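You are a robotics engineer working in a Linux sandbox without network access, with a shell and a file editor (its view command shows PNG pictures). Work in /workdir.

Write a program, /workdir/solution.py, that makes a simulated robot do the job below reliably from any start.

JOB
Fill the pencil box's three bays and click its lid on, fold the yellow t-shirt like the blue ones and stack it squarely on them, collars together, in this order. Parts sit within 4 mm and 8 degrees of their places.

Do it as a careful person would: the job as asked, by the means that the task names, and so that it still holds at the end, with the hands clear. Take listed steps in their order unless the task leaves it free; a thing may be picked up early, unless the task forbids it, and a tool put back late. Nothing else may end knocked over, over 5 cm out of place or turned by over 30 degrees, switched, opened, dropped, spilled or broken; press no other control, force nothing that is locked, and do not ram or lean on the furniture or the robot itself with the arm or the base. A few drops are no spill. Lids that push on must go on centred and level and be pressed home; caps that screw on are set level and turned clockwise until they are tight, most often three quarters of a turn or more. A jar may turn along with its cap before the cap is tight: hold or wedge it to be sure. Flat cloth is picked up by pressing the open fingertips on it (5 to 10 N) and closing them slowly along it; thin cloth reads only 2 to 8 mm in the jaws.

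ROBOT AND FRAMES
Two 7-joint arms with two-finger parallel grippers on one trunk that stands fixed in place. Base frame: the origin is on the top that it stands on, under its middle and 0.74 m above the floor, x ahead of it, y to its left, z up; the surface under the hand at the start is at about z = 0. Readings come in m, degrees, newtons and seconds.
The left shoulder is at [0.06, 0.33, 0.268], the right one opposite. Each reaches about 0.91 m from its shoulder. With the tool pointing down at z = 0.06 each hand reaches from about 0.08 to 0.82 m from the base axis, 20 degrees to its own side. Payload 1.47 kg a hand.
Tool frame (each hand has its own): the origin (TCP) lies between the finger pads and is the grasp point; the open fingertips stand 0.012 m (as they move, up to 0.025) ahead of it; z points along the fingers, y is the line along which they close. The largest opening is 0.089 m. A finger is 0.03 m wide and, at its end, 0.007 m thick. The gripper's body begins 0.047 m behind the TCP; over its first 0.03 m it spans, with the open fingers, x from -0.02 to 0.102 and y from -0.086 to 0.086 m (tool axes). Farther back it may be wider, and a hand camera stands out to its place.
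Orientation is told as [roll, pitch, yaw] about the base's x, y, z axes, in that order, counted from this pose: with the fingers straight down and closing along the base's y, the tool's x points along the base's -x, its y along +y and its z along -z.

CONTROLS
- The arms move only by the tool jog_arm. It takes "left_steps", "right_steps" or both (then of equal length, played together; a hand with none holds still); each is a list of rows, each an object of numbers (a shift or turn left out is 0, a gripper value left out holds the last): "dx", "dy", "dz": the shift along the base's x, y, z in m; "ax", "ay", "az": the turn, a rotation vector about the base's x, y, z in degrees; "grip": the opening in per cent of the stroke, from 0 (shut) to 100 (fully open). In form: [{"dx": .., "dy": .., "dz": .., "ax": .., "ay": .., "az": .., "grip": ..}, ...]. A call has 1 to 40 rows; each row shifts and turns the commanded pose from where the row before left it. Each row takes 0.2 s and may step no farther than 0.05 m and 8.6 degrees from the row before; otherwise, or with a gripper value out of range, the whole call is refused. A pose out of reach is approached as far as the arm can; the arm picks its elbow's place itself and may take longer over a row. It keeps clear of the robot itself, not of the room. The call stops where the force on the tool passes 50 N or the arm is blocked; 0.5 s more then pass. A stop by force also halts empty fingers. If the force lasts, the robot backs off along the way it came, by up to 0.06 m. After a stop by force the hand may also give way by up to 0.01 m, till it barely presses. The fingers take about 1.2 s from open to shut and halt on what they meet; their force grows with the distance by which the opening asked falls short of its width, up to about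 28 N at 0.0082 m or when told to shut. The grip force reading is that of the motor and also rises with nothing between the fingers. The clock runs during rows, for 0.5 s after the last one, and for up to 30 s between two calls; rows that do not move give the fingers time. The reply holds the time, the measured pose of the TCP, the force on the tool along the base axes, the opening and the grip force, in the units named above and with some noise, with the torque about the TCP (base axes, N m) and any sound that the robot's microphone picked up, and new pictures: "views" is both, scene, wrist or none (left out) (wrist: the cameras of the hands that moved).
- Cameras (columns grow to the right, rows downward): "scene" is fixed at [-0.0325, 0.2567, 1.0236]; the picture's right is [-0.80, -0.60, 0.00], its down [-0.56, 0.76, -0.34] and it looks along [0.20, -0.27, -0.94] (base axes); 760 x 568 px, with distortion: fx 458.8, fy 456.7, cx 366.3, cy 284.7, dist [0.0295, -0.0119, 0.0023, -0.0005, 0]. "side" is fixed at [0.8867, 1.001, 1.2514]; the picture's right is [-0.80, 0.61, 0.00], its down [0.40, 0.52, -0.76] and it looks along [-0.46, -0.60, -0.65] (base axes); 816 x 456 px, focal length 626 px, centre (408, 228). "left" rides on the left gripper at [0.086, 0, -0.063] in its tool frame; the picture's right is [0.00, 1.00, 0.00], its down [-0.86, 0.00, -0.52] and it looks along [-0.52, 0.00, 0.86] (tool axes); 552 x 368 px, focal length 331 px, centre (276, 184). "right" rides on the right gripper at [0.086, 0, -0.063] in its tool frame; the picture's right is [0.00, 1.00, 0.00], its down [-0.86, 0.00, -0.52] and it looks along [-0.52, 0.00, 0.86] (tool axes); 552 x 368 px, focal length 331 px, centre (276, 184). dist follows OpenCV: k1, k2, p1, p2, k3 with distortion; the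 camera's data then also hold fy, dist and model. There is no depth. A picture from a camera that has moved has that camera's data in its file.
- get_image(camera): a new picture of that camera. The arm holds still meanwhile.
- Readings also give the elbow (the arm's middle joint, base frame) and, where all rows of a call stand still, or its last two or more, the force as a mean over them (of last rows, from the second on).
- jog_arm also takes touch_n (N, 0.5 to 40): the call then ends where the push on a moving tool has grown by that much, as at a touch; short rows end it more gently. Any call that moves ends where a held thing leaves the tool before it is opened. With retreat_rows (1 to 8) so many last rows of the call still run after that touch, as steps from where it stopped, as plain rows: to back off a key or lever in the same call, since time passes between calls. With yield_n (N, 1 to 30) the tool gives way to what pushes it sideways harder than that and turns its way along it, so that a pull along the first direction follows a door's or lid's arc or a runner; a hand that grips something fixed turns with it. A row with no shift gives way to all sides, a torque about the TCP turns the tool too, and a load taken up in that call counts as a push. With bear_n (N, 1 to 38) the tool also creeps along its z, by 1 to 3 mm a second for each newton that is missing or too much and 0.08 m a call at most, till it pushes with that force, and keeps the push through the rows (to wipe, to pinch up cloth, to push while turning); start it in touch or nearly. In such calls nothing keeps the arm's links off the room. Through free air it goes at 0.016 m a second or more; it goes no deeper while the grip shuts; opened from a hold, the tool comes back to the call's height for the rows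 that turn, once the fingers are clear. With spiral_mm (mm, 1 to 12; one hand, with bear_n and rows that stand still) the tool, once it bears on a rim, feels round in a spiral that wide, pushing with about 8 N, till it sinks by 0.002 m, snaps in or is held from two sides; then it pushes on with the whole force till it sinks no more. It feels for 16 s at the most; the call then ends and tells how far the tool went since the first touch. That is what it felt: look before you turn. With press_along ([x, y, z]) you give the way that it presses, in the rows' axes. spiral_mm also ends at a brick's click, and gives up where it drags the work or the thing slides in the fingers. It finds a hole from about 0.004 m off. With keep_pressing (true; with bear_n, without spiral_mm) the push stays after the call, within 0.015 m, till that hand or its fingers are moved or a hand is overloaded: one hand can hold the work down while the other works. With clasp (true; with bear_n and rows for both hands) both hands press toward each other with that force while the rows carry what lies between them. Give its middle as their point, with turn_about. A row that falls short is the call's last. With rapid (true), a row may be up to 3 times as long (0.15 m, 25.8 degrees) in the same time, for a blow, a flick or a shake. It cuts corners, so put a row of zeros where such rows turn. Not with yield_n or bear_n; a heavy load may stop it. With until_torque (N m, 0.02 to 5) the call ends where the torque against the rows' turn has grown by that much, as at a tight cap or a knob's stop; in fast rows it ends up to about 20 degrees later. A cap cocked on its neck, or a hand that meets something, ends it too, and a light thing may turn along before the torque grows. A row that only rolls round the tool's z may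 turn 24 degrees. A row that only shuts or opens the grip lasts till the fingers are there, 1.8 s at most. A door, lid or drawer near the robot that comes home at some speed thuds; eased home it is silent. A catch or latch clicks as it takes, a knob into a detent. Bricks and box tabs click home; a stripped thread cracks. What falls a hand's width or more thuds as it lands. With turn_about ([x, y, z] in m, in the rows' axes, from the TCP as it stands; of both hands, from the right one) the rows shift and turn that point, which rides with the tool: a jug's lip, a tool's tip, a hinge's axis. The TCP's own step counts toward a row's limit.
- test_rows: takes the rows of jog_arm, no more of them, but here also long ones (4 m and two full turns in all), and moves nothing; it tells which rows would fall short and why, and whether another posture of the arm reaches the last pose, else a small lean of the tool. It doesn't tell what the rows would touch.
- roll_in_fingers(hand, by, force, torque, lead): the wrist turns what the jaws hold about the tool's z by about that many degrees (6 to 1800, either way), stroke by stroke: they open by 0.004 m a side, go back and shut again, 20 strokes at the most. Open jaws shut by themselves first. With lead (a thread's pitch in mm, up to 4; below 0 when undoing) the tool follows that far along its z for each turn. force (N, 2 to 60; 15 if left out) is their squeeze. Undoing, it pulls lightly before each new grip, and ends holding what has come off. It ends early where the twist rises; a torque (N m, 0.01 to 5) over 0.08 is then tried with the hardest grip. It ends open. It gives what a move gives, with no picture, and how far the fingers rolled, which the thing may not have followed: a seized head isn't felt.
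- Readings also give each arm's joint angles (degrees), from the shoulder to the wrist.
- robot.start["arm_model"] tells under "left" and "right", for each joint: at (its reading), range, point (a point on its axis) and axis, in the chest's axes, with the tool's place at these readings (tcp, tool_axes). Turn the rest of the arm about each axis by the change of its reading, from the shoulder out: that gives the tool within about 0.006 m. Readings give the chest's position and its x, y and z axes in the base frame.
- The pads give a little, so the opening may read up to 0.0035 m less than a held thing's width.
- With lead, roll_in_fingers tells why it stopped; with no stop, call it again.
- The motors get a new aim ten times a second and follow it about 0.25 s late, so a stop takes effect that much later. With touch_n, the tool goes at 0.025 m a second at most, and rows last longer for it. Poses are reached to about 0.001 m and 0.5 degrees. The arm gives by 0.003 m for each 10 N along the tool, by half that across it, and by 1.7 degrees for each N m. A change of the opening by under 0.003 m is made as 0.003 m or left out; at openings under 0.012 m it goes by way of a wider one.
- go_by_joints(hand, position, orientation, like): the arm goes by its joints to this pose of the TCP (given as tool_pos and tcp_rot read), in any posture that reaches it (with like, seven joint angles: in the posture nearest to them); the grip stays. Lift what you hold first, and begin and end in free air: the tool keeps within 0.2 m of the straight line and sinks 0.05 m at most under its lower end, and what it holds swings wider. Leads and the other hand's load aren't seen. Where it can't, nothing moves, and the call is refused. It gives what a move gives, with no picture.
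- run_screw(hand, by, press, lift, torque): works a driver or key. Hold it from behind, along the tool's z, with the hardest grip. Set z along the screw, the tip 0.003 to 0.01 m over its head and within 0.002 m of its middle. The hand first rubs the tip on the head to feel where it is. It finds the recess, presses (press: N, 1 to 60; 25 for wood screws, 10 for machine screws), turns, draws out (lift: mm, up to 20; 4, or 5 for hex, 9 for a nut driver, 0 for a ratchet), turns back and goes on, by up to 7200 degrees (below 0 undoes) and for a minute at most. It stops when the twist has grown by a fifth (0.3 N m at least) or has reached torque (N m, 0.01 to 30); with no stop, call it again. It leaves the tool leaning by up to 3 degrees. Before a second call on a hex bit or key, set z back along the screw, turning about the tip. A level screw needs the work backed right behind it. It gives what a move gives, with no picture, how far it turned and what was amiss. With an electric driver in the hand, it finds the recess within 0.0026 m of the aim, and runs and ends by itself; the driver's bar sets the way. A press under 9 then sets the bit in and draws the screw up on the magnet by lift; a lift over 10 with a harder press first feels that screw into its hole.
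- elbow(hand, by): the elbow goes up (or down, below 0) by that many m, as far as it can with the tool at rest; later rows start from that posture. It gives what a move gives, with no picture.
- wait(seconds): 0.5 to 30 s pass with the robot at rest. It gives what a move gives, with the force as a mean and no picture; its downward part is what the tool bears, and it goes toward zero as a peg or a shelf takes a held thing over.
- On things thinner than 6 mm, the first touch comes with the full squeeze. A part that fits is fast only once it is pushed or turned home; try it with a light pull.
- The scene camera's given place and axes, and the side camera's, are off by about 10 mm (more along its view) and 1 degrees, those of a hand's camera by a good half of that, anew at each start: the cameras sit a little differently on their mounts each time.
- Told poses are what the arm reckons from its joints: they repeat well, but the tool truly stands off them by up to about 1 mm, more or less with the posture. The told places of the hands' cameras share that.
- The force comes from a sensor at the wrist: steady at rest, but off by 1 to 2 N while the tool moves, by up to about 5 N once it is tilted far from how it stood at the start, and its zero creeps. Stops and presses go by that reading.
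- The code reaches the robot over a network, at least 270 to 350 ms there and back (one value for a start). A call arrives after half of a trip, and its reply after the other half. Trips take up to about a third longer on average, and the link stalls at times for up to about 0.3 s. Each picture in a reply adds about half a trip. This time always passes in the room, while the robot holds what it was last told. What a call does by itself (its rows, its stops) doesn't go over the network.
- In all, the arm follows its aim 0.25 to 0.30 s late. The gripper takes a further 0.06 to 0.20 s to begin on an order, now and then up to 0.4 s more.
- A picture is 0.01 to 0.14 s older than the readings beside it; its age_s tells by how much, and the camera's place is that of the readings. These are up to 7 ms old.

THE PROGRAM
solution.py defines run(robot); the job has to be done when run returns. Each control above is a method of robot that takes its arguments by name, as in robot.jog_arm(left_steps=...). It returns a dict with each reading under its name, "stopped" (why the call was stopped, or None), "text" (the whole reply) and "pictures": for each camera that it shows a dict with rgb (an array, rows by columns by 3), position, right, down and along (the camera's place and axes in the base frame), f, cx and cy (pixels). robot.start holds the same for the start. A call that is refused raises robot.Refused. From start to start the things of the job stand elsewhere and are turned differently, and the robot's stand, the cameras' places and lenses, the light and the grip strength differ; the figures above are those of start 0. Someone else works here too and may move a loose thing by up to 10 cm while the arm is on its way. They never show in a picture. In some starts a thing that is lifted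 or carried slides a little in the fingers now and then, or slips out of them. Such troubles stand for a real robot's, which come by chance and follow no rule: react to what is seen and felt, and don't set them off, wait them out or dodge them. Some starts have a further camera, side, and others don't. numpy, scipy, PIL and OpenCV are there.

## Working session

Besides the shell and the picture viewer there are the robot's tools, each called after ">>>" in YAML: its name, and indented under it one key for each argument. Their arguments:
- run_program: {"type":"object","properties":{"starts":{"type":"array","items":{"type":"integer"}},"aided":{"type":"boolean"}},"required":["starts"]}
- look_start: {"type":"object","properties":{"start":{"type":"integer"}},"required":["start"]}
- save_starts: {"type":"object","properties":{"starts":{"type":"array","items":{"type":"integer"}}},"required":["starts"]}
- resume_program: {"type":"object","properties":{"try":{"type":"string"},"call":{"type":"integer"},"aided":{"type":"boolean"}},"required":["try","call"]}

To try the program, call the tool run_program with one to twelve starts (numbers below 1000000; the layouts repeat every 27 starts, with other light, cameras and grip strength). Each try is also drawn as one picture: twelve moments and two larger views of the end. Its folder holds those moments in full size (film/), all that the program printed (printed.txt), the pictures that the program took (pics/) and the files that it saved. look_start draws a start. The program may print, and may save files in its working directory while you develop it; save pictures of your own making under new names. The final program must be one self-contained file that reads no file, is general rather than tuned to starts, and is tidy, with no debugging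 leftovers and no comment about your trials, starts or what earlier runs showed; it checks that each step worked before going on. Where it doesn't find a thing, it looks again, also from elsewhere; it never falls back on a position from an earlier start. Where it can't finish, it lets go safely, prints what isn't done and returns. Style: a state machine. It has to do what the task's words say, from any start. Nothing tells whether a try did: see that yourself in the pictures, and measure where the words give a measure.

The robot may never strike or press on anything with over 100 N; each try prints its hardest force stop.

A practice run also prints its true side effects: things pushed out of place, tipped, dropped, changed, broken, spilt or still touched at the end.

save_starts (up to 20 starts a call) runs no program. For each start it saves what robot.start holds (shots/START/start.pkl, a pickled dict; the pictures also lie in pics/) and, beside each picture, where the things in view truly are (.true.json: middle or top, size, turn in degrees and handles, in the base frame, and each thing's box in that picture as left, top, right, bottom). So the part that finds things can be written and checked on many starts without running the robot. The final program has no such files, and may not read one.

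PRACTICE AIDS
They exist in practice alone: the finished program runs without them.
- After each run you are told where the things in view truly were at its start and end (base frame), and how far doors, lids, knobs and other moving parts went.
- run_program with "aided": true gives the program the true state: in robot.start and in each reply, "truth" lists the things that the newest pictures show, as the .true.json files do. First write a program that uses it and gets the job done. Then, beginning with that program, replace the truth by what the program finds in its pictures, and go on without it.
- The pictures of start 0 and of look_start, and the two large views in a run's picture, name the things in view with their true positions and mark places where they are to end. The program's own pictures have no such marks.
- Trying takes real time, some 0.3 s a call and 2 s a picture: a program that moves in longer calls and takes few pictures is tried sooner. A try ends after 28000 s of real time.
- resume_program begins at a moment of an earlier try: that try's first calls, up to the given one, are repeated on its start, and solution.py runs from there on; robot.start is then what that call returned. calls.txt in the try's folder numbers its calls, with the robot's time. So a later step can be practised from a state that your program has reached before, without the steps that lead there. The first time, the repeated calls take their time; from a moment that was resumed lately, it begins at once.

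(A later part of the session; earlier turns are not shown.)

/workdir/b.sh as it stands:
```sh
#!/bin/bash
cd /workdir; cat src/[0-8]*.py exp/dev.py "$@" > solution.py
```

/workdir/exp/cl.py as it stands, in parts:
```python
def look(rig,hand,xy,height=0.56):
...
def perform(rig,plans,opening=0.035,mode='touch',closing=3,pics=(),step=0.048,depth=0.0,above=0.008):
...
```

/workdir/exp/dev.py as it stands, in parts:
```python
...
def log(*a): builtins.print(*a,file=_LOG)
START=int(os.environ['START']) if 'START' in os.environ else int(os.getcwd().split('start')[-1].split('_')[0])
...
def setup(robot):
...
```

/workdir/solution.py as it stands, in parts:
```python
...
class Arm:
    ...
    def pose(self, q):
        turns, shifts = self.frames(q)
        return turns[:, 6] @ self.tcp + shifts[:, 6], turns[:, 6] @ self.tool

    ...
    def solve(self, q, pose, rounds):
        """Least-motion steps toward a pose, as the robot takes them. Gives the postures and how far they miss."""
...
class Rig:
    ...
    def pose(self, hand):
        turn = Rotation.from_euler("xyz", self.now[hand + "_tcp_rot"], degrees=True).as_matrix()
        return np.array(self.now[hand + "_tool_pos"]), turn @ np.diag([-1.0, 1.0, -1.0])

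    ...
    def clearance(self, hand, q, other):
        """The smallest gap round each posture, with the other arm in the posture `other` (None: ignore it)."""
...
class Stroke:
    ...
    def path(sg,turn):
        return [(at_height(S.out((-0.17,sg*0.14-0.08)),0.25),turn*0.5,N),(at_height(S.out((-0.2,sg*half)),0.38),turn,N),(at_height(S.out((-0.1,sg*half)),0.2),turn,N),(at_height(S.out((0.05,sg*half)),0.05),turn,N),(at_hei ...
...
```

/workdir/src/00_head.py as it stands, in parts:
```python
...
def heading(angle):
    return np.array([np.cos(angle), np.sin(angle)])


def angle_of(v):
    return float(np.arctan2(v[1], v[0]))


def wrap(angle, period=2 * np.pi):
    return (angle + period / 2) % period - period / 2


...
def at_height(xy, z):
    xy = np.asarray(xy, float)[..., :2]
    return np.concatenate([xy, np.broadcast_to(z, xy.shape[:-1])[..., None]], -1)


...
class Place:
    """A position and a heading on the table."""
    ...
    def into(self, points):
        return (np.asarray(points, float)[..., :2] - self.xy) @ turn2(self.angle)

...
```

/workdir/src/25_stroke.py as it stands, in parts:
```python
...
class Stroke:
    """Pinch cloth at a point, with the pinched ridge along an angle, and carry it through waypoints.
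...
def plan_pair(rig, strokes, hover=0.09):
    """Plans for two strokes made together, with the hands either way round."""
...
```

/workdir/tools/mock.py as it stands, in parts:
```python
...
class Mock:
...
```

View /workdir/view/a.png

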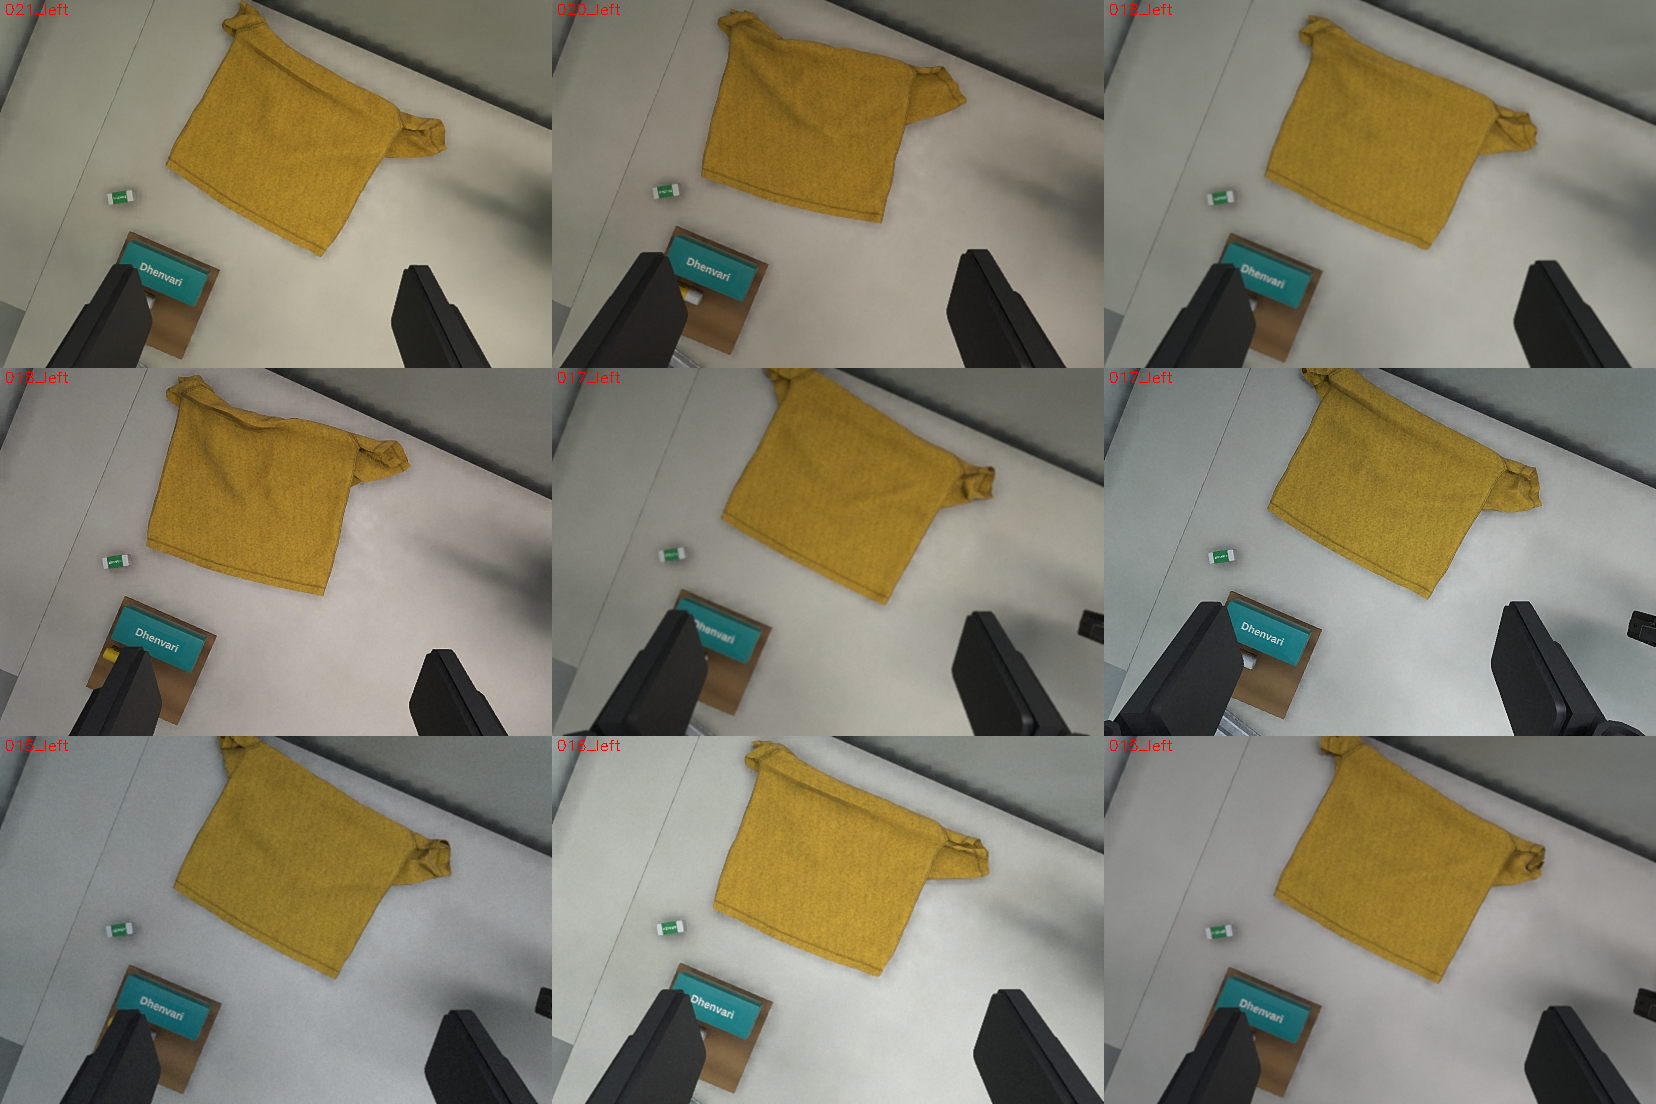

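View /workdir/runs/007_start242/film.png

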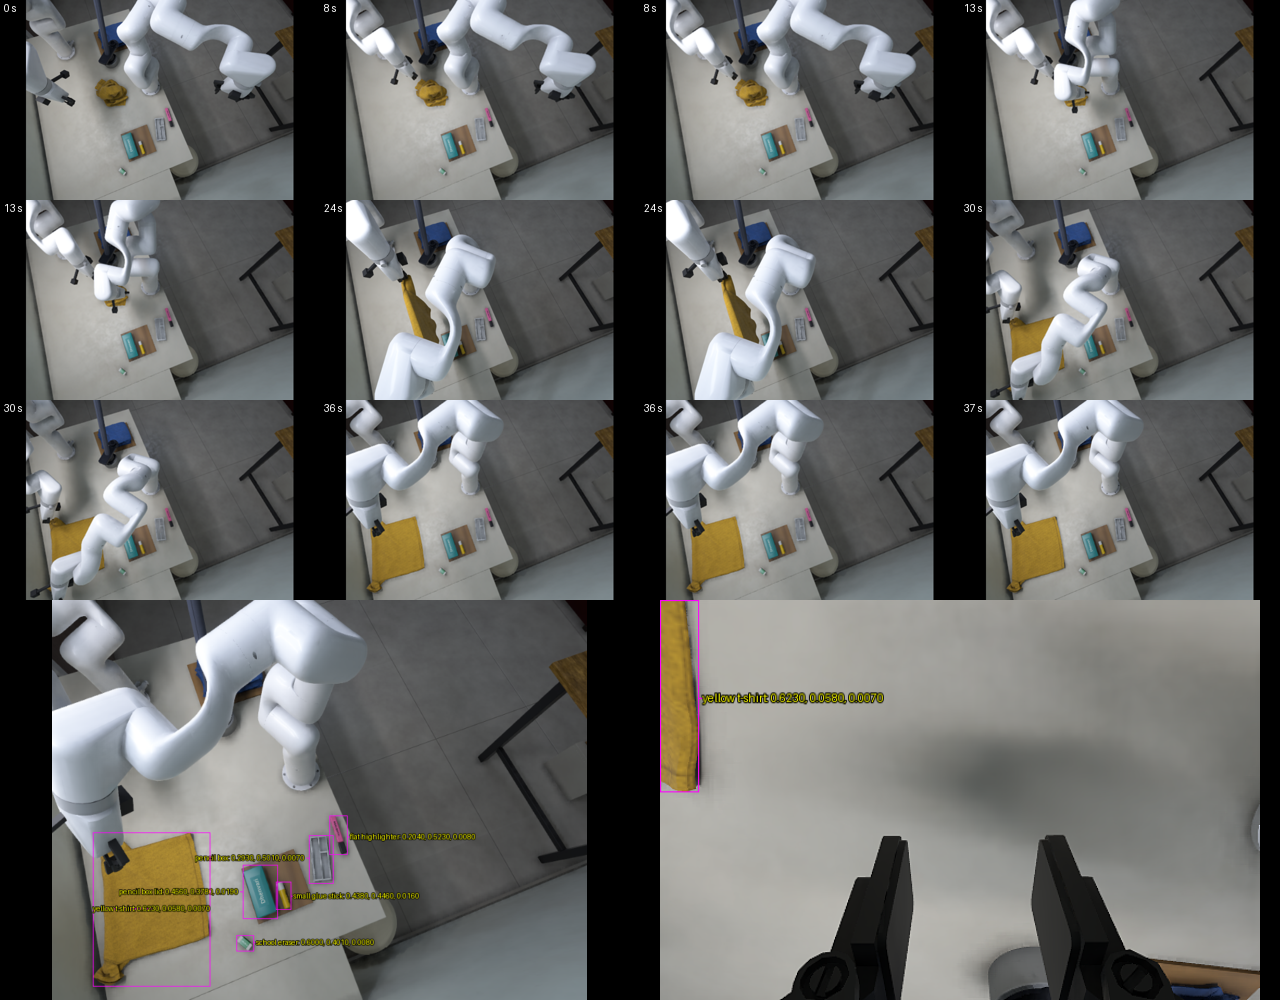

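```bash
cd /workdir && for d in runs/007_*; do echo $d $(stat -c %w $d/log.txt | cut -c12-19) $(stat -c %y $d/log.txt | cut -c12-19) $(stat -c %y $d/film.png | cut -c12-19); done; cat > /tmp/body.py <<'E'
import pickle,runpy,os,sys,re,numpy as np
os.environ['START']='1'
sys.path.insert(0,'/workdir/tools')
from mock import Mock
G=runpy.run_path('/workdir/solution.py')
for s in (17,1):
    rig=G['Rig'](Mock(s,G))
    out=pickle.load(open(f'/workdir/runs/007_start{s}/body.pkl','rb'))
    res=[]
    kinds={}
    for hand,q,qo,d,text in out:
        arm=rig.arms[hand]
        m=re.search(r'row[s]? (\d+)[^(]*\(([^)]*)',text)
        row=int(m.group(1)) if m else 41; why=m.group(2)[:40] if m else 'ok'
        kinds[why]=kinds.get(why,0)+1
        p,R=arm.pose(q[None]); qs=[];qq=q[None]
        for k in range(1,min(row,40)+1):
            qq,miss=arm.solve(qq,(p+d*k,R),5); qs.append(qq[0])
        g=rig.clearance(hand,np.array(qs),qo)
        res.append((why,g[-1],g[:-1].min() if len(g)>1 else 1))
    print(kinds)
    for w in kinds:
        a=np.array([r[1:] for r in res if r[0]==w]); print(w,np.percentile(a[:,0],[0,10,25,50,75,90,100]).round(3),np.percentile(a[:,1],[0,10,50]).round(3))
E
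python3 /tmp/body.py; grep -c refused runs/007_start1/log.txt runs/007_start17/log.txt
cat > /tmp/like.py <<'E'
import pickle,glob,numpy as np
for f in sorted(glob.glob('/workdir/runs/007_*/calls.pkl')):
    h=open(f,'rb'); e=[]
    while True:
        try: c,a,r=pickle.load(h)
        except EOFError: break
        if c=='go_by_joints': e.append(np.abs(np.array(a['like'])-r[a['hand']+'_joint angles']).max())
    print(f.split('/')[3],np.round(e,0))
E
python3 /tmp/like.py
```

```text
runs/007_start1 00:21:43 00:28:39 00:00:00
runs/007_start107 00:21:18 00:25:03 00:00:00
runs/007_start13 00:21:18 00:22:52 00:00:00
runs/007_start134 00:21:46 00:26:12 00:00:00
runs/007_start161 00:21:19 00:25:50 00:00:00
runs/007_start17 00:21:43 00:28:20 00:00:00
runs/007_start188 00:21:46 00:25:34 00:00:00
runs/007_start215 00:21:42 00:25:05 00:00:00
runs/007_start242 00:21:19 00:25:33 00:00:00
runs/007_start26 00:21:19 00:25:35 00:00:00
runs/007_start53 00:21:41 00:25:44 00:00:00
runs/007_start80 00:21:17 00:26:16 00:00:00
{"row 22: the arm would meet the robot's b": 6, "row 24: the arm would meet the robot's b": 2, "row 20: the arm would meet the robot's b": 11, "row 25: the arm would meet the robot's b": 6, "row 29: the arm would meet the robot's b": 7, "row 16: the arm would meet the robot's b": 10, "row 27: the arm would meet the robot's b": 4, "row 12: the arm would meet the robot's b": 9, "row 19: the arm would meet the robot's b": 12, "row 11: the arm would meet the robot's b": 9, "row 15: the arm would meet the robot's b": 12, "row 14: the arm would meet the robot's b": 15, "row 17: the arm would meet the robot's b": 14, "row 10: the arm would meet the robot's b": 10, "row 21: the arm would meet the robot's b": 8, "row 18: the arm would meet the robot's b": 9, "row 7: the arm would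 meet the robot's bo": 17, "row 13: the arm would meet the robot's b": 10, "row 28: the arm would meet the robot's b": 8, "row 23: the arm would meet the robot's b": 6, "row 8: the arm would meet the robot's bo": 5, "row 31: the arm would meet the robot's b": 6, "row 2: the arm would meet the robot's bo": 1, "row 3: the arm would meet the robot's bo": 3, "row 9: the arm would meet the robot's bo": 11, "row 4: the arm would meet the robot's bo": 1, 'row 27: joint 2, 4 at its end (1 is at t': 1, "row 30: the arm would meet the robot's b": 5, 'ok': 9, "row 6: the arm would meet the robot's bo": 5, "row 5: the arm would meet the robot's bo": 2, 'row 32: the arm is stretched; short by 0': 1, 'row 8: joint 2, 4 at its end (1 is at th': 1, 'row 9: joint 2, 4 at its end (1 is at th': 1, 'row 23: the arm would meet the other arm': 1, "row 35: the arm would meet the robot's b": 1, "row 32: the arm would meet the robot's b": 2, "row 36: the arm would meet the robot's b": 1, "row 34: the arm would meet the robot's b": 3, "row 37: the arm would meet the robot's b": 1, "row 39: the arm would meet the robot's b": 1, "row 33: the arm would meet the robot's b": 2, "row 26: the arm would meet the robot's b": 1}
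row 22: the arm would meet the robot's b [-0.014 -0.011 -0.008 -0.005 -0.002  0.002  0.006] [-0.006 -0.005  0.001]
row 24: the arm would meet the robot's b [-0.034 -0.033 -0.03  -0.026 -0.022 -0.019 -0.017] [-0.024 -0.022 -0.017]
row 20: the arm would meet the robot's b [-0.047 -0.043 -0.028 -0.017 -0.009 -0.007  0.002] [-0.049 -0.032 -0.01 ]
row 25: the arm would meet the robot's b [-0.046 -0.038 -0.03  -0.025 -0.011 -0.005 -0.004] [-0.038 -0.03  -0.019]
row 29: the arm would meet the robot's b [-0.039 -0.033 -0.029 -0.022 -0.004  0.009  0.011] [-0.028 -0.028 -0.014]
row 16: the arm would meet the robot's b [-0.033 -0.03  -0.018 -0.011 -0.006 -0.004  0.002] [-0.022 -0.019 -0.005]
row 27: the arm would meet the robot's b [-0.034 -0.029 -0.022 -0.011 -0.001  0.006  0.01 ] [-0.023 -0.018 -0.004]
row 12: the arm would meet the robot's b [-0.03  -0.027 -0.022 -0.013 -0.005 -0.001  0.001] [-0.025 -0.02  -0.01 ]
row 19: the arm would meet the robot's b [-0.029 -0.025 -0.021 -0.015 -0.011 -0.008 -0.006] [-0.018 -0.015 -0.007]
row 11: the arm would meet the robot's b [-0.04  -0.026 -0.022 -0.004 -0.001  0.004  0.014] [-0.032 -0.016  0.003]
row 15: the arm would meet the robot's b [-0.019 -0.017 -0.016 -0.013 -0.007 -0.004  0.003] [-0.015 -0.009 -0.007]
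row 14: the arm would meet the robot's b [-0.043 -0.034 -0.018 -0.012 -0.007 -0.     0.005] [-0.035 -0.026 -0.006]
row 17: the arm would meet the robot's b [-0.046 -0.027 -0.022 -0.016 -0.006 -0.003 -0.003] [-0.036 -0.018 -0.008]
row 10: the arm would meet the robot's b [-0.022 -0.022 -0.019 -0.016 -0.014 -0.013 -0.009] [-0.021 -0.014 -0.007]
row 21: the arm would meet the robot's b [-0.027 -0.022 -0.02  -0.016 -0.013 -0.01  -0.007] [-0.02  -0.015 -0.008]
row 18: the arm would meet the robot's b [-0.029 -0.029 -0.025 -0.01  -0.008 -0.007 -0.004] [-0.022 -0.019 -0.   ]
row 7: the arm would meet the robot's bo [-0.024 -0.023 -0.021 -0.017 -0.007 -0.     0.013] [-0.014 -0.012 -0.009]
row 13: the arm would meet the robot's b [-0.023 -0.022 -0.015 -0.012 -0.009 -0.007 -0.004] [-0.011 -0.011 -0.005]
row 28: the arm would meet the robot's b [-0.026 -0.024 -0.02  -0.018 -0.013 -0.007 -0.002] [-0.017 -0.014 -0.008]
row 23: the arm would meet the robot's b [-0.046 -0.037 -0.027 -0.023 -0.017 -0.014 -0.011] [-0.039 -0.031 -0.019]
row 8: the arm would meet the robot's bo [-0.021 -0.021 -0.021 -0.02  -0.016 -0.004  0.003] [-0.013 -0.012 -0.011]
row 31: the arm would meet the robot's b [-0.041 -0.03  -0.017 -0.014 -0.012 -0.009 -0.008] [-0.034 -0.022 -0.009]
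row 2: the arm would meet the robot's bo [0.003 0.003 0.003 0.003 0.003 0.003 0.003] [0.014 0.014 0.014]
row 3: the arm would meet the robot's bo [0.009 0.009 0.009 0.01  0.01  0.011 0.011] [0.015 0.015 0.015]
row 9: the arm would meet the robot's bo [-0.026 -0.024 -0.023 -0.019 -0.016 -0.015 -0.014] [-0.021 -0.02  -0.014]
row 4: the arm would meet the robot's bo [0.002 0.002 0.002 0.002 0.002 0.002 0.002] [0.008 0.008 0.008]
row 27: joint 2, 4 at its end (1 is at t [-0.008 -0.008 -0.008 -0.008 -0.008 -0.008 -0.008] [-0.006 -0.006 -0.006]
row 30: the arm would meet the robot's b [-0.056 -0.043 -0.024 -0.022 -0.021 -0.014 -0.009] [-0.047 -0.035 -0.016]
ok [-0.034 -0.007  0.006  0.03   0.099  0.123  0.162] [-0.034 -0.02   0.005]
row 6: the arm would meet the robot's bo [-0.024 -0.022 -0.018 -0.016  0.009  0.01   0.011] [-0.017 -0.016 -0.005]
row 5: the arm would meet the robot's bo [0.005 0.005 0.006 0.007 0.007 0.008 0.008] [0.014 0.014 0.015]
row 32: the arm is stretched; short by 0 [0.077 0.077 0.077 0.077 0.077 0.077 0.077] [0.006 0.006 0.006]
row 8: joint 2, 4 at its end (1 is at th [-0.013 -0.013 -0.013 -0.013 -0.013 -0.013 -0.013] [-0. -0. -0.]
row 9: joint 2, 4 at its end (1 is at th [-0.029 -0.029 -0.029 -0.029 -0.029 -0.029 -0.029] [-0.015 -0.015 -0.015]
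row 23: the arm would meet the other arm [0.021 0.021 0.021 0.021 0.021 0.021 0.021] [0.014 0.014 0.014]
row 35: the arm would meet the robot's b [-0.021 -0.021 -0.021 -0.021 -0.021 -0.021 -0.021] [-0.013 -0.013 -0.013]
row 32: the arm would meet the robot's b [-0.038 -0.037 -0.035 -0.032 -0.029 -0.027 -0.026] [-0.033 -0.031 -0.024]
row 36: the arm would meet the robot's b [-0.019 -0.019 -0.019 -0.019 -0.019 -0.019 -0.019] [-0.011 -0.011 -0.011]
row 34: the arm would meet the robot's b [-0.034 -0.032 -0.029 -0.024 -0.021 -0.02  -0.019] [-0.023 -0.021 -0.015]
row 37: the arm would meet the robot's b [-0.006 -0.006 -0.006 -0.006 -0.006 -0.006 -0.006] [0.002 0.002 0.002]
row 39: the arm would meet the robot's b [-0.048 -0.048 -0.048 -0.048 -0.048 -0.048 -0.048] [-0.04 -0.04 -0.04]
row 33: the arm would meet the robot's b [-0.008 -0.008 -0.008 -0.007 -0.006 -0.006 -0.005] [-0.006 -0.006 -0.004]
row 26: the arm would meet the robot's b [-0.011 -0.011 -0.011 -0.011 -0.011 -0.011 -0.011] [-0.006 -0.006 -0.006]
{"row 14: the arm would meet the robot's b": 9, "row 11: the arm would meet the robot's b": 18, "row 4: the arm would meet the robot's bo": 2, "row 10: the arm would meet the robot's b": 14, "row 9: the arm would meet the robot's bo": 13, "row 7: the arm would meet the robot's bo": 6, "row 17: the arm would meet the robot's b": 15, "row 19: the arm would meet the robot's b": 16, 'row 35: joint 2, 4 at its end (1 is at t': 1, "row 20: the arm would meet the robot's b": 13, "row 35: the arm would meet the robot's b": 2, "row 27: the arm would meet the robot's b": 4, 'row 36: joint 2, 4 at its end (1 is at t': 1, "row 12: the arm would meet the robot's b": 18, "row 32: the arm would meet the robot's b": 4, "row 8: the arm would meet the robot's bo": 5, "row 18: the arm would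 meet the robot's b": 11, "row 30: the arm would meet the robot's b": 5, "row 26: the arm would meet the robot's b": 8, "row 16: the arm would meet the robot's b": 12, "row 31: the arm would meet the robot's b": 3, "row 13: the arm would meet the robot's b": 14, "row 36: the arm would meet the robot's b": 2, "row 29: the arm would meet the robot's b": 7, 'row 27: joint 1, 4 at its end (1 is at t': 1, "row 15: the arm would meet the robot's b": 7, 'ok': 6, 'row 12: the arm would meet the other arm': 1, "row 28: the arm would meet the robot's b": 5, "row 25: the arm would meet the robot's b": 7, "row 34: the arm would meet the robot's b": 2, "row 21: the arm would meet the robot's b": 4, "row 24: the arm would meet the robot's b": 5, "row 22: the arm would meet the robot's b": 5, "row 38: the arm would meet the robot's b": 4, "row 5: the arm would meet the robot's bo": 2, 'row 23: joint 2 at its end (1 is at the ': 2, 'row 20: joint 1, 2 at its end (1 is at t': 1, "row 33: the arm would meet the robot's b": 1, "row 6: the arm would meet the robot's bo": 1, "row 23: the arm would meet the robot's b": 2, 'row 36: the arm is stretched; short by 0': 1}
row 14: the arm would meet the robot's b [-0.039 -0.033 -0.022 -0.017 -0.013 -0.01  -0.01 ] [-0.062 -0.032 -0.007]
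row 11: the arm would meet the robot's b [-0.043 -0.034 -0.018 -0.014 -0.01  -0.004 -0.002] [-0.038 -0.027 -0.006]
row 4: the arm would meet the robot's bo [-0.017 -0.016 -0.016 -0.015 -0.013 -0.013 -0.012] [-0.006 -0.006 -0.004]
row 10: the arm would meet the robot's b [-0.027 -0.024 -0.02  -0.017 -0.002  0.017  0.022] [-0.016 -0.015 -0.008]
row 9: the arm would meet the robot's bo [-0.033 -0.03  -0.024 -0.019 -0.015 -0.011 -0.009] [-0.022 -0.02  -0.009]
row 7: the arm would meet the robot's bo [-0.038 -0.033 -0.024 -0.01  -0.006  0.01   0.026] [-0.03  -0.023 -0.003]
row 17: the arm would meet the robot's b [-0.042 -0.022 -0.021 -0.014 -0.008 -0.005  0.011] [-0.03  -0.013 -0.004]
row 19: the arm would meet the robot's b [-0.056 -0.024 -0.021 -0.017 -0.013 -0.003 -0.002] [-0.055 -0.039 -0.009]
row 35: joint 2, 4 at its end (1 is at t [-0.003 -0.003 -0.003 -0.003 -0.003 -0.003 -0.003] [-0.002 -0.002 -0.002]
row 20: the arm would meet the robot's b [-0.023 -0.019 -0.015 -0.011 -0.005 -0.004 -0.003] [-0.017 -0.01  -0.002]
row 35: the arm would meet the robot's b [-0.034 -0.032 -0.029 -0.024 -0.02  -0.017 -0.015] [-0.025 -0.023 -0.016]
row 27: the arm would meet the robot's b [-0.018 -0.018 -0.018 -0.017 -0.015 -0.015 -0.014] [-0.013 -0.012 -0.009]
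row 36: joint 2, 4 at its end (1 is at t [-0.045 -0.045 -0.045 -0.045 -0.045 -0.045 -0.045] [-0.03 -0.03 -0.03]
row 12: the arm would meet the robot's b [-0.056 -0.032 -0.025 -0.018 -0.014 -0.006  0.002] [-0.048 -0.032 -0.011]
row 32: the arm would meet the robot's b [-0.024 -0.023 -0.021 -0.013 -0.002  0.006  0.012] [-0.043 -0.039 -0.021]
row 8: the arm would meet the robot's bo [-0.036 -0.029 -0.019 -0.014  0.014  0.015  0.016] [-0.04  -0.027 -0.003]
row 18: the arm would meet the robot's b [-0.025 -0.017 -0.016 -0.011 -0.003  0.     0.004] [-0.015 -0.011 -0.002]
row 30: the arm would meet the robot's b [-0.045 -0.042 -0.036 -0.017 -0.013 -0.01  -0.008] [-0.038 -0.033 -0.008]
row 26: the arm would meet the robot's b [-0.043 -0.032 -0.024 -0.018 -0.011 -0.004  0.   ] [-0.037 -0.023 -0.007]
row 16: the arm would meet the robot's b [-0.028 -0.024 -0.022 -0.013 -0.007  0.002  0.012] [-0.016 -0.013 -0.003]
row 31: the arm would meet the robot's b [-0.027 -0.026 -0.025 -0.024 -0.016 -0.01  -0.007] [-0.019 -0.019 -0.017]
row 13: the arm would meet the robot's b [-0.038 -0.032 -0.021 -0.015 -0.008  0.004  0.008] [-0.029 -0.024 -0.007]
row 36: the arm would meet the robot's b [-0.021 -0.02  -0.019 -0.017 -0.016 -0.015 -0.014] [-0.011 -0.01  -0.009]
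row 29: the arm would meet the robot's b [-0.037 -0.033 -0.027 -0.017 -0.01  -0.008 -0.007] [-0.04  -0.031 -0.008]
row 27: joint 1, 4 at its end (1 is at t [-0.006 -0.006 -0.006 -0.006 -0.006 -0.006 -0.006] [-0.006 -0.006 -0.006]
row 15: the arm would meet the robot's b [-0.037 -0.035 -0.029 -0.023 -0.011 -0.007 -0.001] [-0.028 -0.028 -0.011]
ok [0.026 0.031 0.045 0.125 0.185 0.192 0.197] [-0.007 -0.005  0.007]
row 12: the arm would meet the other arm [0.028 0.028 0.028 0.028 0.028 0.028 0.028] [0.034 0.034 0.034]
row 28: the arm would meet the robot's b [-0.041 -0.041 -0.041 -0.031 -0.025 -0.012 -0.003] [-0.031 -0.03  -0.02 ]
row 25: the arm would meet the robot's b [-0.037 -0.03  -0.023 -0.018 -0.005 -0.004 -0.003] [-0.026 -0.019 -0.01 ]
row 34: the arm would meet the robot's b [-0.028 -0.026 -0.024 -0.02  -0.016 -0.013 -0.012] [-0.018 -0.017 -0.01 ]
row 21: the arm would meet the robot's b [-0.02  -0.019 -0.018 -0.014 -0.01  -0.01  -0.01 ] [-0.013 -0.012 -0.009]
row 24: the arm would meet the robot's b [-0.046 -0.043 -0.038 -0.008 -0.004 -0.004 -0.004] [-0.041 -0.036 -0.002]
row 22: the arm would meet the robot's b [-0.035 -0.032 -0.027 -0.012 -0.011 -0.006 -0.003] [-0.027 -0.022 -0.006]
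row 38: the arm would meet the robot's b [-0.041 -0.04  -0.039 -0.038 -0.036 -0.034 -0.032] [-0.039 -0.037 -0.032]
row 5: the arm would meet the robot's bo [-0.03  -0.028 -0.026 -0.022 -0.019 -0.017 -0.015] [-0.018 -0.017 -0.014]
row 23: joint 2 at its end (1 is at the  [-0.026 -0.026 -0.025 -0.023 -0.022 -0.021 -0.02 ] [-0.016 -0.016 -0.013]
row 20: joint 1, 2 at its end (1 is at t [-0.015 -0.015 -0.015 -0.015 -0.015 -0.015 -0.015] [-0.014 -0.014 -0.014]
row 33: the arm would meet the robot's b [-0.021 -0.021 -0.021 -0.021 -0.021 -0.021 -0.021] [-0.012 -0.012 -0.012]
row 6: the arm would meet the robot's bo [-0.02 -0.02 -0.02 -0.02 -0.02 -0.02 -0.02] [-0.008 -0.008 -0.008]
row 23: the arm would meet the robot's b [-0.028 -0.027 -0.026 -0.024 -0.023 -0.022 -0.021] [-0.025 -0.024 -0.019]
row 36: the arm is stretched; short by 0 [-0.014 -0.014 -0.014 -0.014 -0.014 -0.014 -0.014] [-0.008 -0.008 -0.008]
runs/007_start1/log.txt:3
runs/007_start17/log.txt:3
007_start1 [  0.   4.   0.   1.   1.   0.   1.   4.   3.   1.   2. 159.   2.  64.
   0.   1.   1.  25.   1.   1.   1.   2.   5.   1.   3.   6.  38.   2.
   0.   2.   3.   7.   2.   4.   4.   3.   2.  32.  70.   1.   1.   2.
   3.   3.   3.   2.   0.   2.   2.   2.   4.   4.   5.   2.   2.   1.
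   5.   4.   2.   4.   1.]
007_start107 [0. 0. 1. 1. 1. 2.]
007_start13 [0. 0. 2. 1. 0. 4. 1.]
007_start134 [4. 2. 5. 1.]
007_start161 [4. 2. 3. 5. 1.]
007_start17 [  3.   1.   0.   4.   1.   0.   0.   2. 139.   3.   0. 103.   4.   2.
   3.   0.   1.   1.   1.   1.   4.   3.   3.   4.   4.   2.   4.   2.
   1.   6.   0.   9.   2.   1.   0.   3.   0.   3.  18.   1.   5.   5.
   1.   2.   5.   3.   3.   2.   4.   1.   1.   1.   6.   4.   5.   1.
   0.   2.   2.]
007_start188 [5. 2. 3. 5. 1.]
007_start215 [0. 0. 2. 1. 1. 2.]
007_start242 [3. 2. 3. 5. 1.]
007_start26 [1. 0. 0. 2. 1. 0. 1.]
007_start53 [1. 0. 3. 0. 0. 1.]
007_start80 [1. 0. 1. 1. 0. 2.]
```

```bash
cd /workdir && cat > exp/e4.py <<'E'
def frame_of(s):
    c=np.array(s['own_corners'])[:,:2]; mid=(c[0]+c[1])/2
    a=angle_of(c[1]-c[0])+np.pi/2
    if heading(a)@(np.array(s['centre'][:2])-mid)<0: a+=np.pi
    return Place(mid,a)   # x toward the collar
def arc(F,p,axis,at,lean,apex=0.75,end=0.012,short=0.0):
    p=np.array(p,float); d=p[axis]-at; way=[]
    out=np.zeros(2); out[axis]=np.sign(d); out=F.out(out)-F.xy
    for a in (45,90,135,180):
        q=p.copy(); q[axis]=at+d*np.cos(np.radians(a))+np.sign(d)*short*a/180
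        way.append((at_height(F.out(q),end+abs(d)*apex*np.sin(np.radians(a))),0,out*lean*(a/180)))
    return way
def stage1(rig,T,th,S):
    s=th['yellow t-shirt']; c=np.array(s['centre'][:2])
    rig.heaps['shirt']=(at_height(c,0),at_height(c,0.03),0.085)
    P2,P3=(np.array(s['own_corners'][i][:2]) for i in (2,3))
    H=Place(c,angle_of(P3-P2))
    P2=H.out(H.into(P2)+(0,-0.03)); P3=H.out(H.into(P3)+(0.0,0.012))
    N=(0,0); half=0.205
    def path(sg,turn):
        return [(at_height(S.out((-0.2,sg*0.14)),0.22),turn*0.5,N),(at_height(S.out((-0.2,sg*half)),0.32),turn,N),(at_height(S.out((-0.1,sg*half)),0.18),turn,N),(at_height(S.out((0.08,sg*half)),0.02),turn,N)]
    turn=wrap(T.angle+np.pi-H.angle)
    perform(rig,plan_pair(rig,[Stroke(P2,H.angle+0.3+np.pi/2,path(-1,turn-0.3)),Stroke(P3,H.angle+0.8+np.pi/2,path(1,turn-0.8))],0.13),0.04,'plain',2,depth=0.002)
    del rig.heaps['shirt']
def run(robot):
    rig,T,th=setup(robot)
    k=START//27
    S=Place(T.out((0.3,0.3)),T.angle+np.pi/2)
    stage1(rig,T,th,S)
    s=look(rig,'left',S.out((-0.05,0)))
    if 'START' in os.environ: s=dict(own_corners=S.out([(-0.18,-0.155),(-0.18,0.155),(0.08,-0.22),(0.08,0.22)]),centre=S.xy)
    F=frame_of(s); N=(0,0)
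    flip=k%2; ridge=[0,np.pi/2,0][k//2%3]; opening=[0.03,0.03,0.02][k//2%3]
    strokes=[]
    for c in np.array(s['own_corners'])[:2,:2]:
        y=F.into(c)[1]*0.97; turn=wrap(S.angle-F.angle); d=-1 if flip else 1
        L=heading(S.angle)*d*(0.7 if flip else 0)
        way=[(at_height(S.out((x*d-0.03,y)),z),turn,l) for x,z,l in ((-0.05*d,0.25,N),(0.2,0.44,N),(0.15,0.33,N),(-0.1,0.07,L),(-0.2,0.01,L))]
        strokes.append(Stroke(c,F.angle+ridge,way))
    perform(rig,plan_pair(rig,strokes),opening,'plain',2,depth=0.002,pics=(1,))
    s=look(rig,'left',S.out((-0.03,0)),0.62)
    if 'START' in os.environ: s=dict(own_corners=S.out(np.array([(-0.2,-0.155),(-0.2,0.155),(0.12,-0.23),(0.12,0.23)])*[d,1]-[0.03,0]),centre=S.xy)
    F=frame_of(s); C=F.into(np.array(s['own_corners'])); log('corners',C.round(3).tolist())
    for sg in (1,-1):
        hem=C[:2][np.argmax(C[:2,1]*sg)]; sl=C[2:][np.argmax(C[2:,1]*sg)]
        r=F.angle+[0,np.pi/2][k//6]
        perform(rig,plan_pair(rig,[Stroke(F.out(p),r,arc(F,p,1,sg*0.09,0.7,short=0.01)) for p in (hem,sl)]),0.03,'plain',2,depth=0.002)
        look(rig,'left',S.out((-0.03,0)),0.5)
E
./b.sh exp/cl.py exp/e4.py; python3 tools/mock.py 26 53 80 107 188 215 2>&1 | grep -v '#\|shirt' | cut -c1-200
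```

```text
===== 26
plans [('right', np.float64(0.21), [0, 0, 0, 0, 0, 0, 0, 0]), ('left', np.float64(0.49), [20, 20, 20, 0, 0, 0, 0, 0])]
plans [('right', np.float64(1.26), [0, 0, 0, 0, 39, 20, 0, 20, 20]), ('left', np.float64(0.83), [0, 0, 0, 0, 39, 20, 0, 0, 0])]
corners [[0.0, -0.155], [-0.0, 0.155], [0.32, -0.23], [0.32, 0.23]]
plans [('right', np.float64(0.53), [20, 20, 20, 10, 20, 20, 20, 20]), ('left', np.float64(0.12), [0, 0, 0, 10, 20, 30, 30, 30])]
plans [('right', np.float64(0.11), [0, 0, 0, 10, 20, 30, 30, 30]), ('left', np.float64(3.23), [34, 34, 34, 20, 20, 30, 30, 30])]
===== 53
plans [('right', np.float64(0.21), [0, 0, 0, 0, 0, 0, 0, 0]), ('left', np.float64(0.49), [20, 20, 20, 0, 0, 0, 0, 0])]
plans [('right', np.float64(2.45), [0, 0, 0, 0, 0, 0, 20, 20, 20]), ('left', np.float64(1.57), [0, 0, 0, 0, 0, 0, 20, 39, 39])]
corners [[0.0, 0.155], [0.0, -0.155], [0.32, 0.23], [0.32, -0.23]]
plans [('right', np.float64(2.84), [34, 34, 34, 34, 34, 34, 34, 34]), ('left', np.float64(0.69), [0, 0, 0, 10, 20, 30, 30, 30])]
plans [('right', np.float64(2.77), [34, 34, 34, 34, 34, 34, 34, 34]), ('left', np.float64(0.85), [0, 0, 0, 10, 20, 20, 20, 20])]
===== 80
plans [('right', np.float64(0.21), [0, 0, 0, 0, 0, 0, 0, 0]), ('left', np.float64(0.49), [20, 20, 20, 0, 0, 0, 0, 0])]
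plans [('right', np.float64(0.86), [0, 0, 0, 0, 39, 20, 0, 20, 20]), ('left', np.float64(0.69), [0, 0, 0, 20, 39, 20, 0, 0, 0])]
corners [[0.0, -0.155], [-0.0, 0.155], [0.32, -0.23], [0.32, 0.23]]
plans [('right', np.float64(0.51), [20, 20, 20, 10, 20, 30, 30, 30]), ('left', np.float64(0.12), [0, 0, 0, 10, 20, 30, 30, 30])]
plans [('right', np.float64(0.18), [0, 0, 0, 10, 20, 30, 30, 30]), ('left', np.float64(3.23), [34, 34, 34, 20, 20, 30, 30, 30])]
===== 107
plans [('right', np.float64(0.21), [0, 0, 0, 0, 0, 0, 0, 0]), ('left', np.float64(0.49), [20, 20, 20, 0, 0, 0, 0, 0])]
plans [('right', np.float64(2.24), [0, 0, 0, 0, 0, 0, 0, 39, 39]), ('left', np.float64(1.55), [0, 0, 0, 0, 0, 0, 20, 39, 39])]
corners [[0.0, 0.155], [0.0, -0.155], [0.32, 0.23], [0.32, -0.23]]
plans [('right', np.float64(2.85), [34, 34, 34, 34, 34, 34, 34, 34]), ('left', np.float64(0.69), [0, 0, 0, 10, 20, 30, 30, 30])]
plans [('right', np.float64(2.77), [34, 34, 34, 34, 34, 34, 34, 34]), ('left', np.float64(0.85), [0, 0, 0, 10, 20, 20, 20, 20])]
===== 188
plans [('right', np.float64(0.21), [0, 0, 0, 0, 0, 0, 0, 0]), ('left', np.float64(0.49), [20, 20, 20, 0, 0, 0, 0, 0])]
plans [('right', np.float64(1.26), [0, 0, 0, 0, 39, 20, 0, 20, 20]), ('left', np.float64(0.83), [0, 0, 0, 0, 39, 20, 0, 0, 0])]
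corners [[0.0, -0.155], [-0.0, 0.155], [0.32, -0.23], [0.32, 0.23]]
plans [('right', np.float64(0.38), [20, 20, 20, 20, 20, 30, 40, 40]), ('left', np.float64(0.12), [0, 0, 0, 10, 20, 30, 40, 40])]
plans [('right', np.float64(0.15), [0, 0, 0, 10, 20, 30, 30, 30]), ('left', np.float64(0.48), [20, 20, 20, 20, 20, 30, 30, 30])]
===== 215
plans [('right', np.float64(0.21), [0, 0, 0, 0, 0, 0, 0, 0]), ('left', np.float64(0.49), [20, 20, 20, 0, 0, 0, 0, 0])]
plans [('right', np.float64(2.45), [0, 0, 0, 0, 0, 0, 20, 20, 20]), ('left', np.float64(1.57), [0, 0, 0, 0, 0, 0, 20, 39, 39])]
corners [[0.0, 0.155], [0.0, -0.155], [0.32, 0.23], [0.32, -0.23]]
SETBACK no plan
```

```bash
cd /workdir && sed -i 's/short=0.01)) for p/short=0.01),0.9) for p/' exp/e4.py && ./b.sh exp/cl.py exp/e4.py; python3 tools/mock.py 215 2>&1 | grep -v '#\|shirt' | cut -c1-200 | tail -2
```

```text
                                          ~~~^^^^^^^^^^^^^^^^^^^^^^^^^^^^^^^^
ValueError: cannot convert float NaN to integer
```

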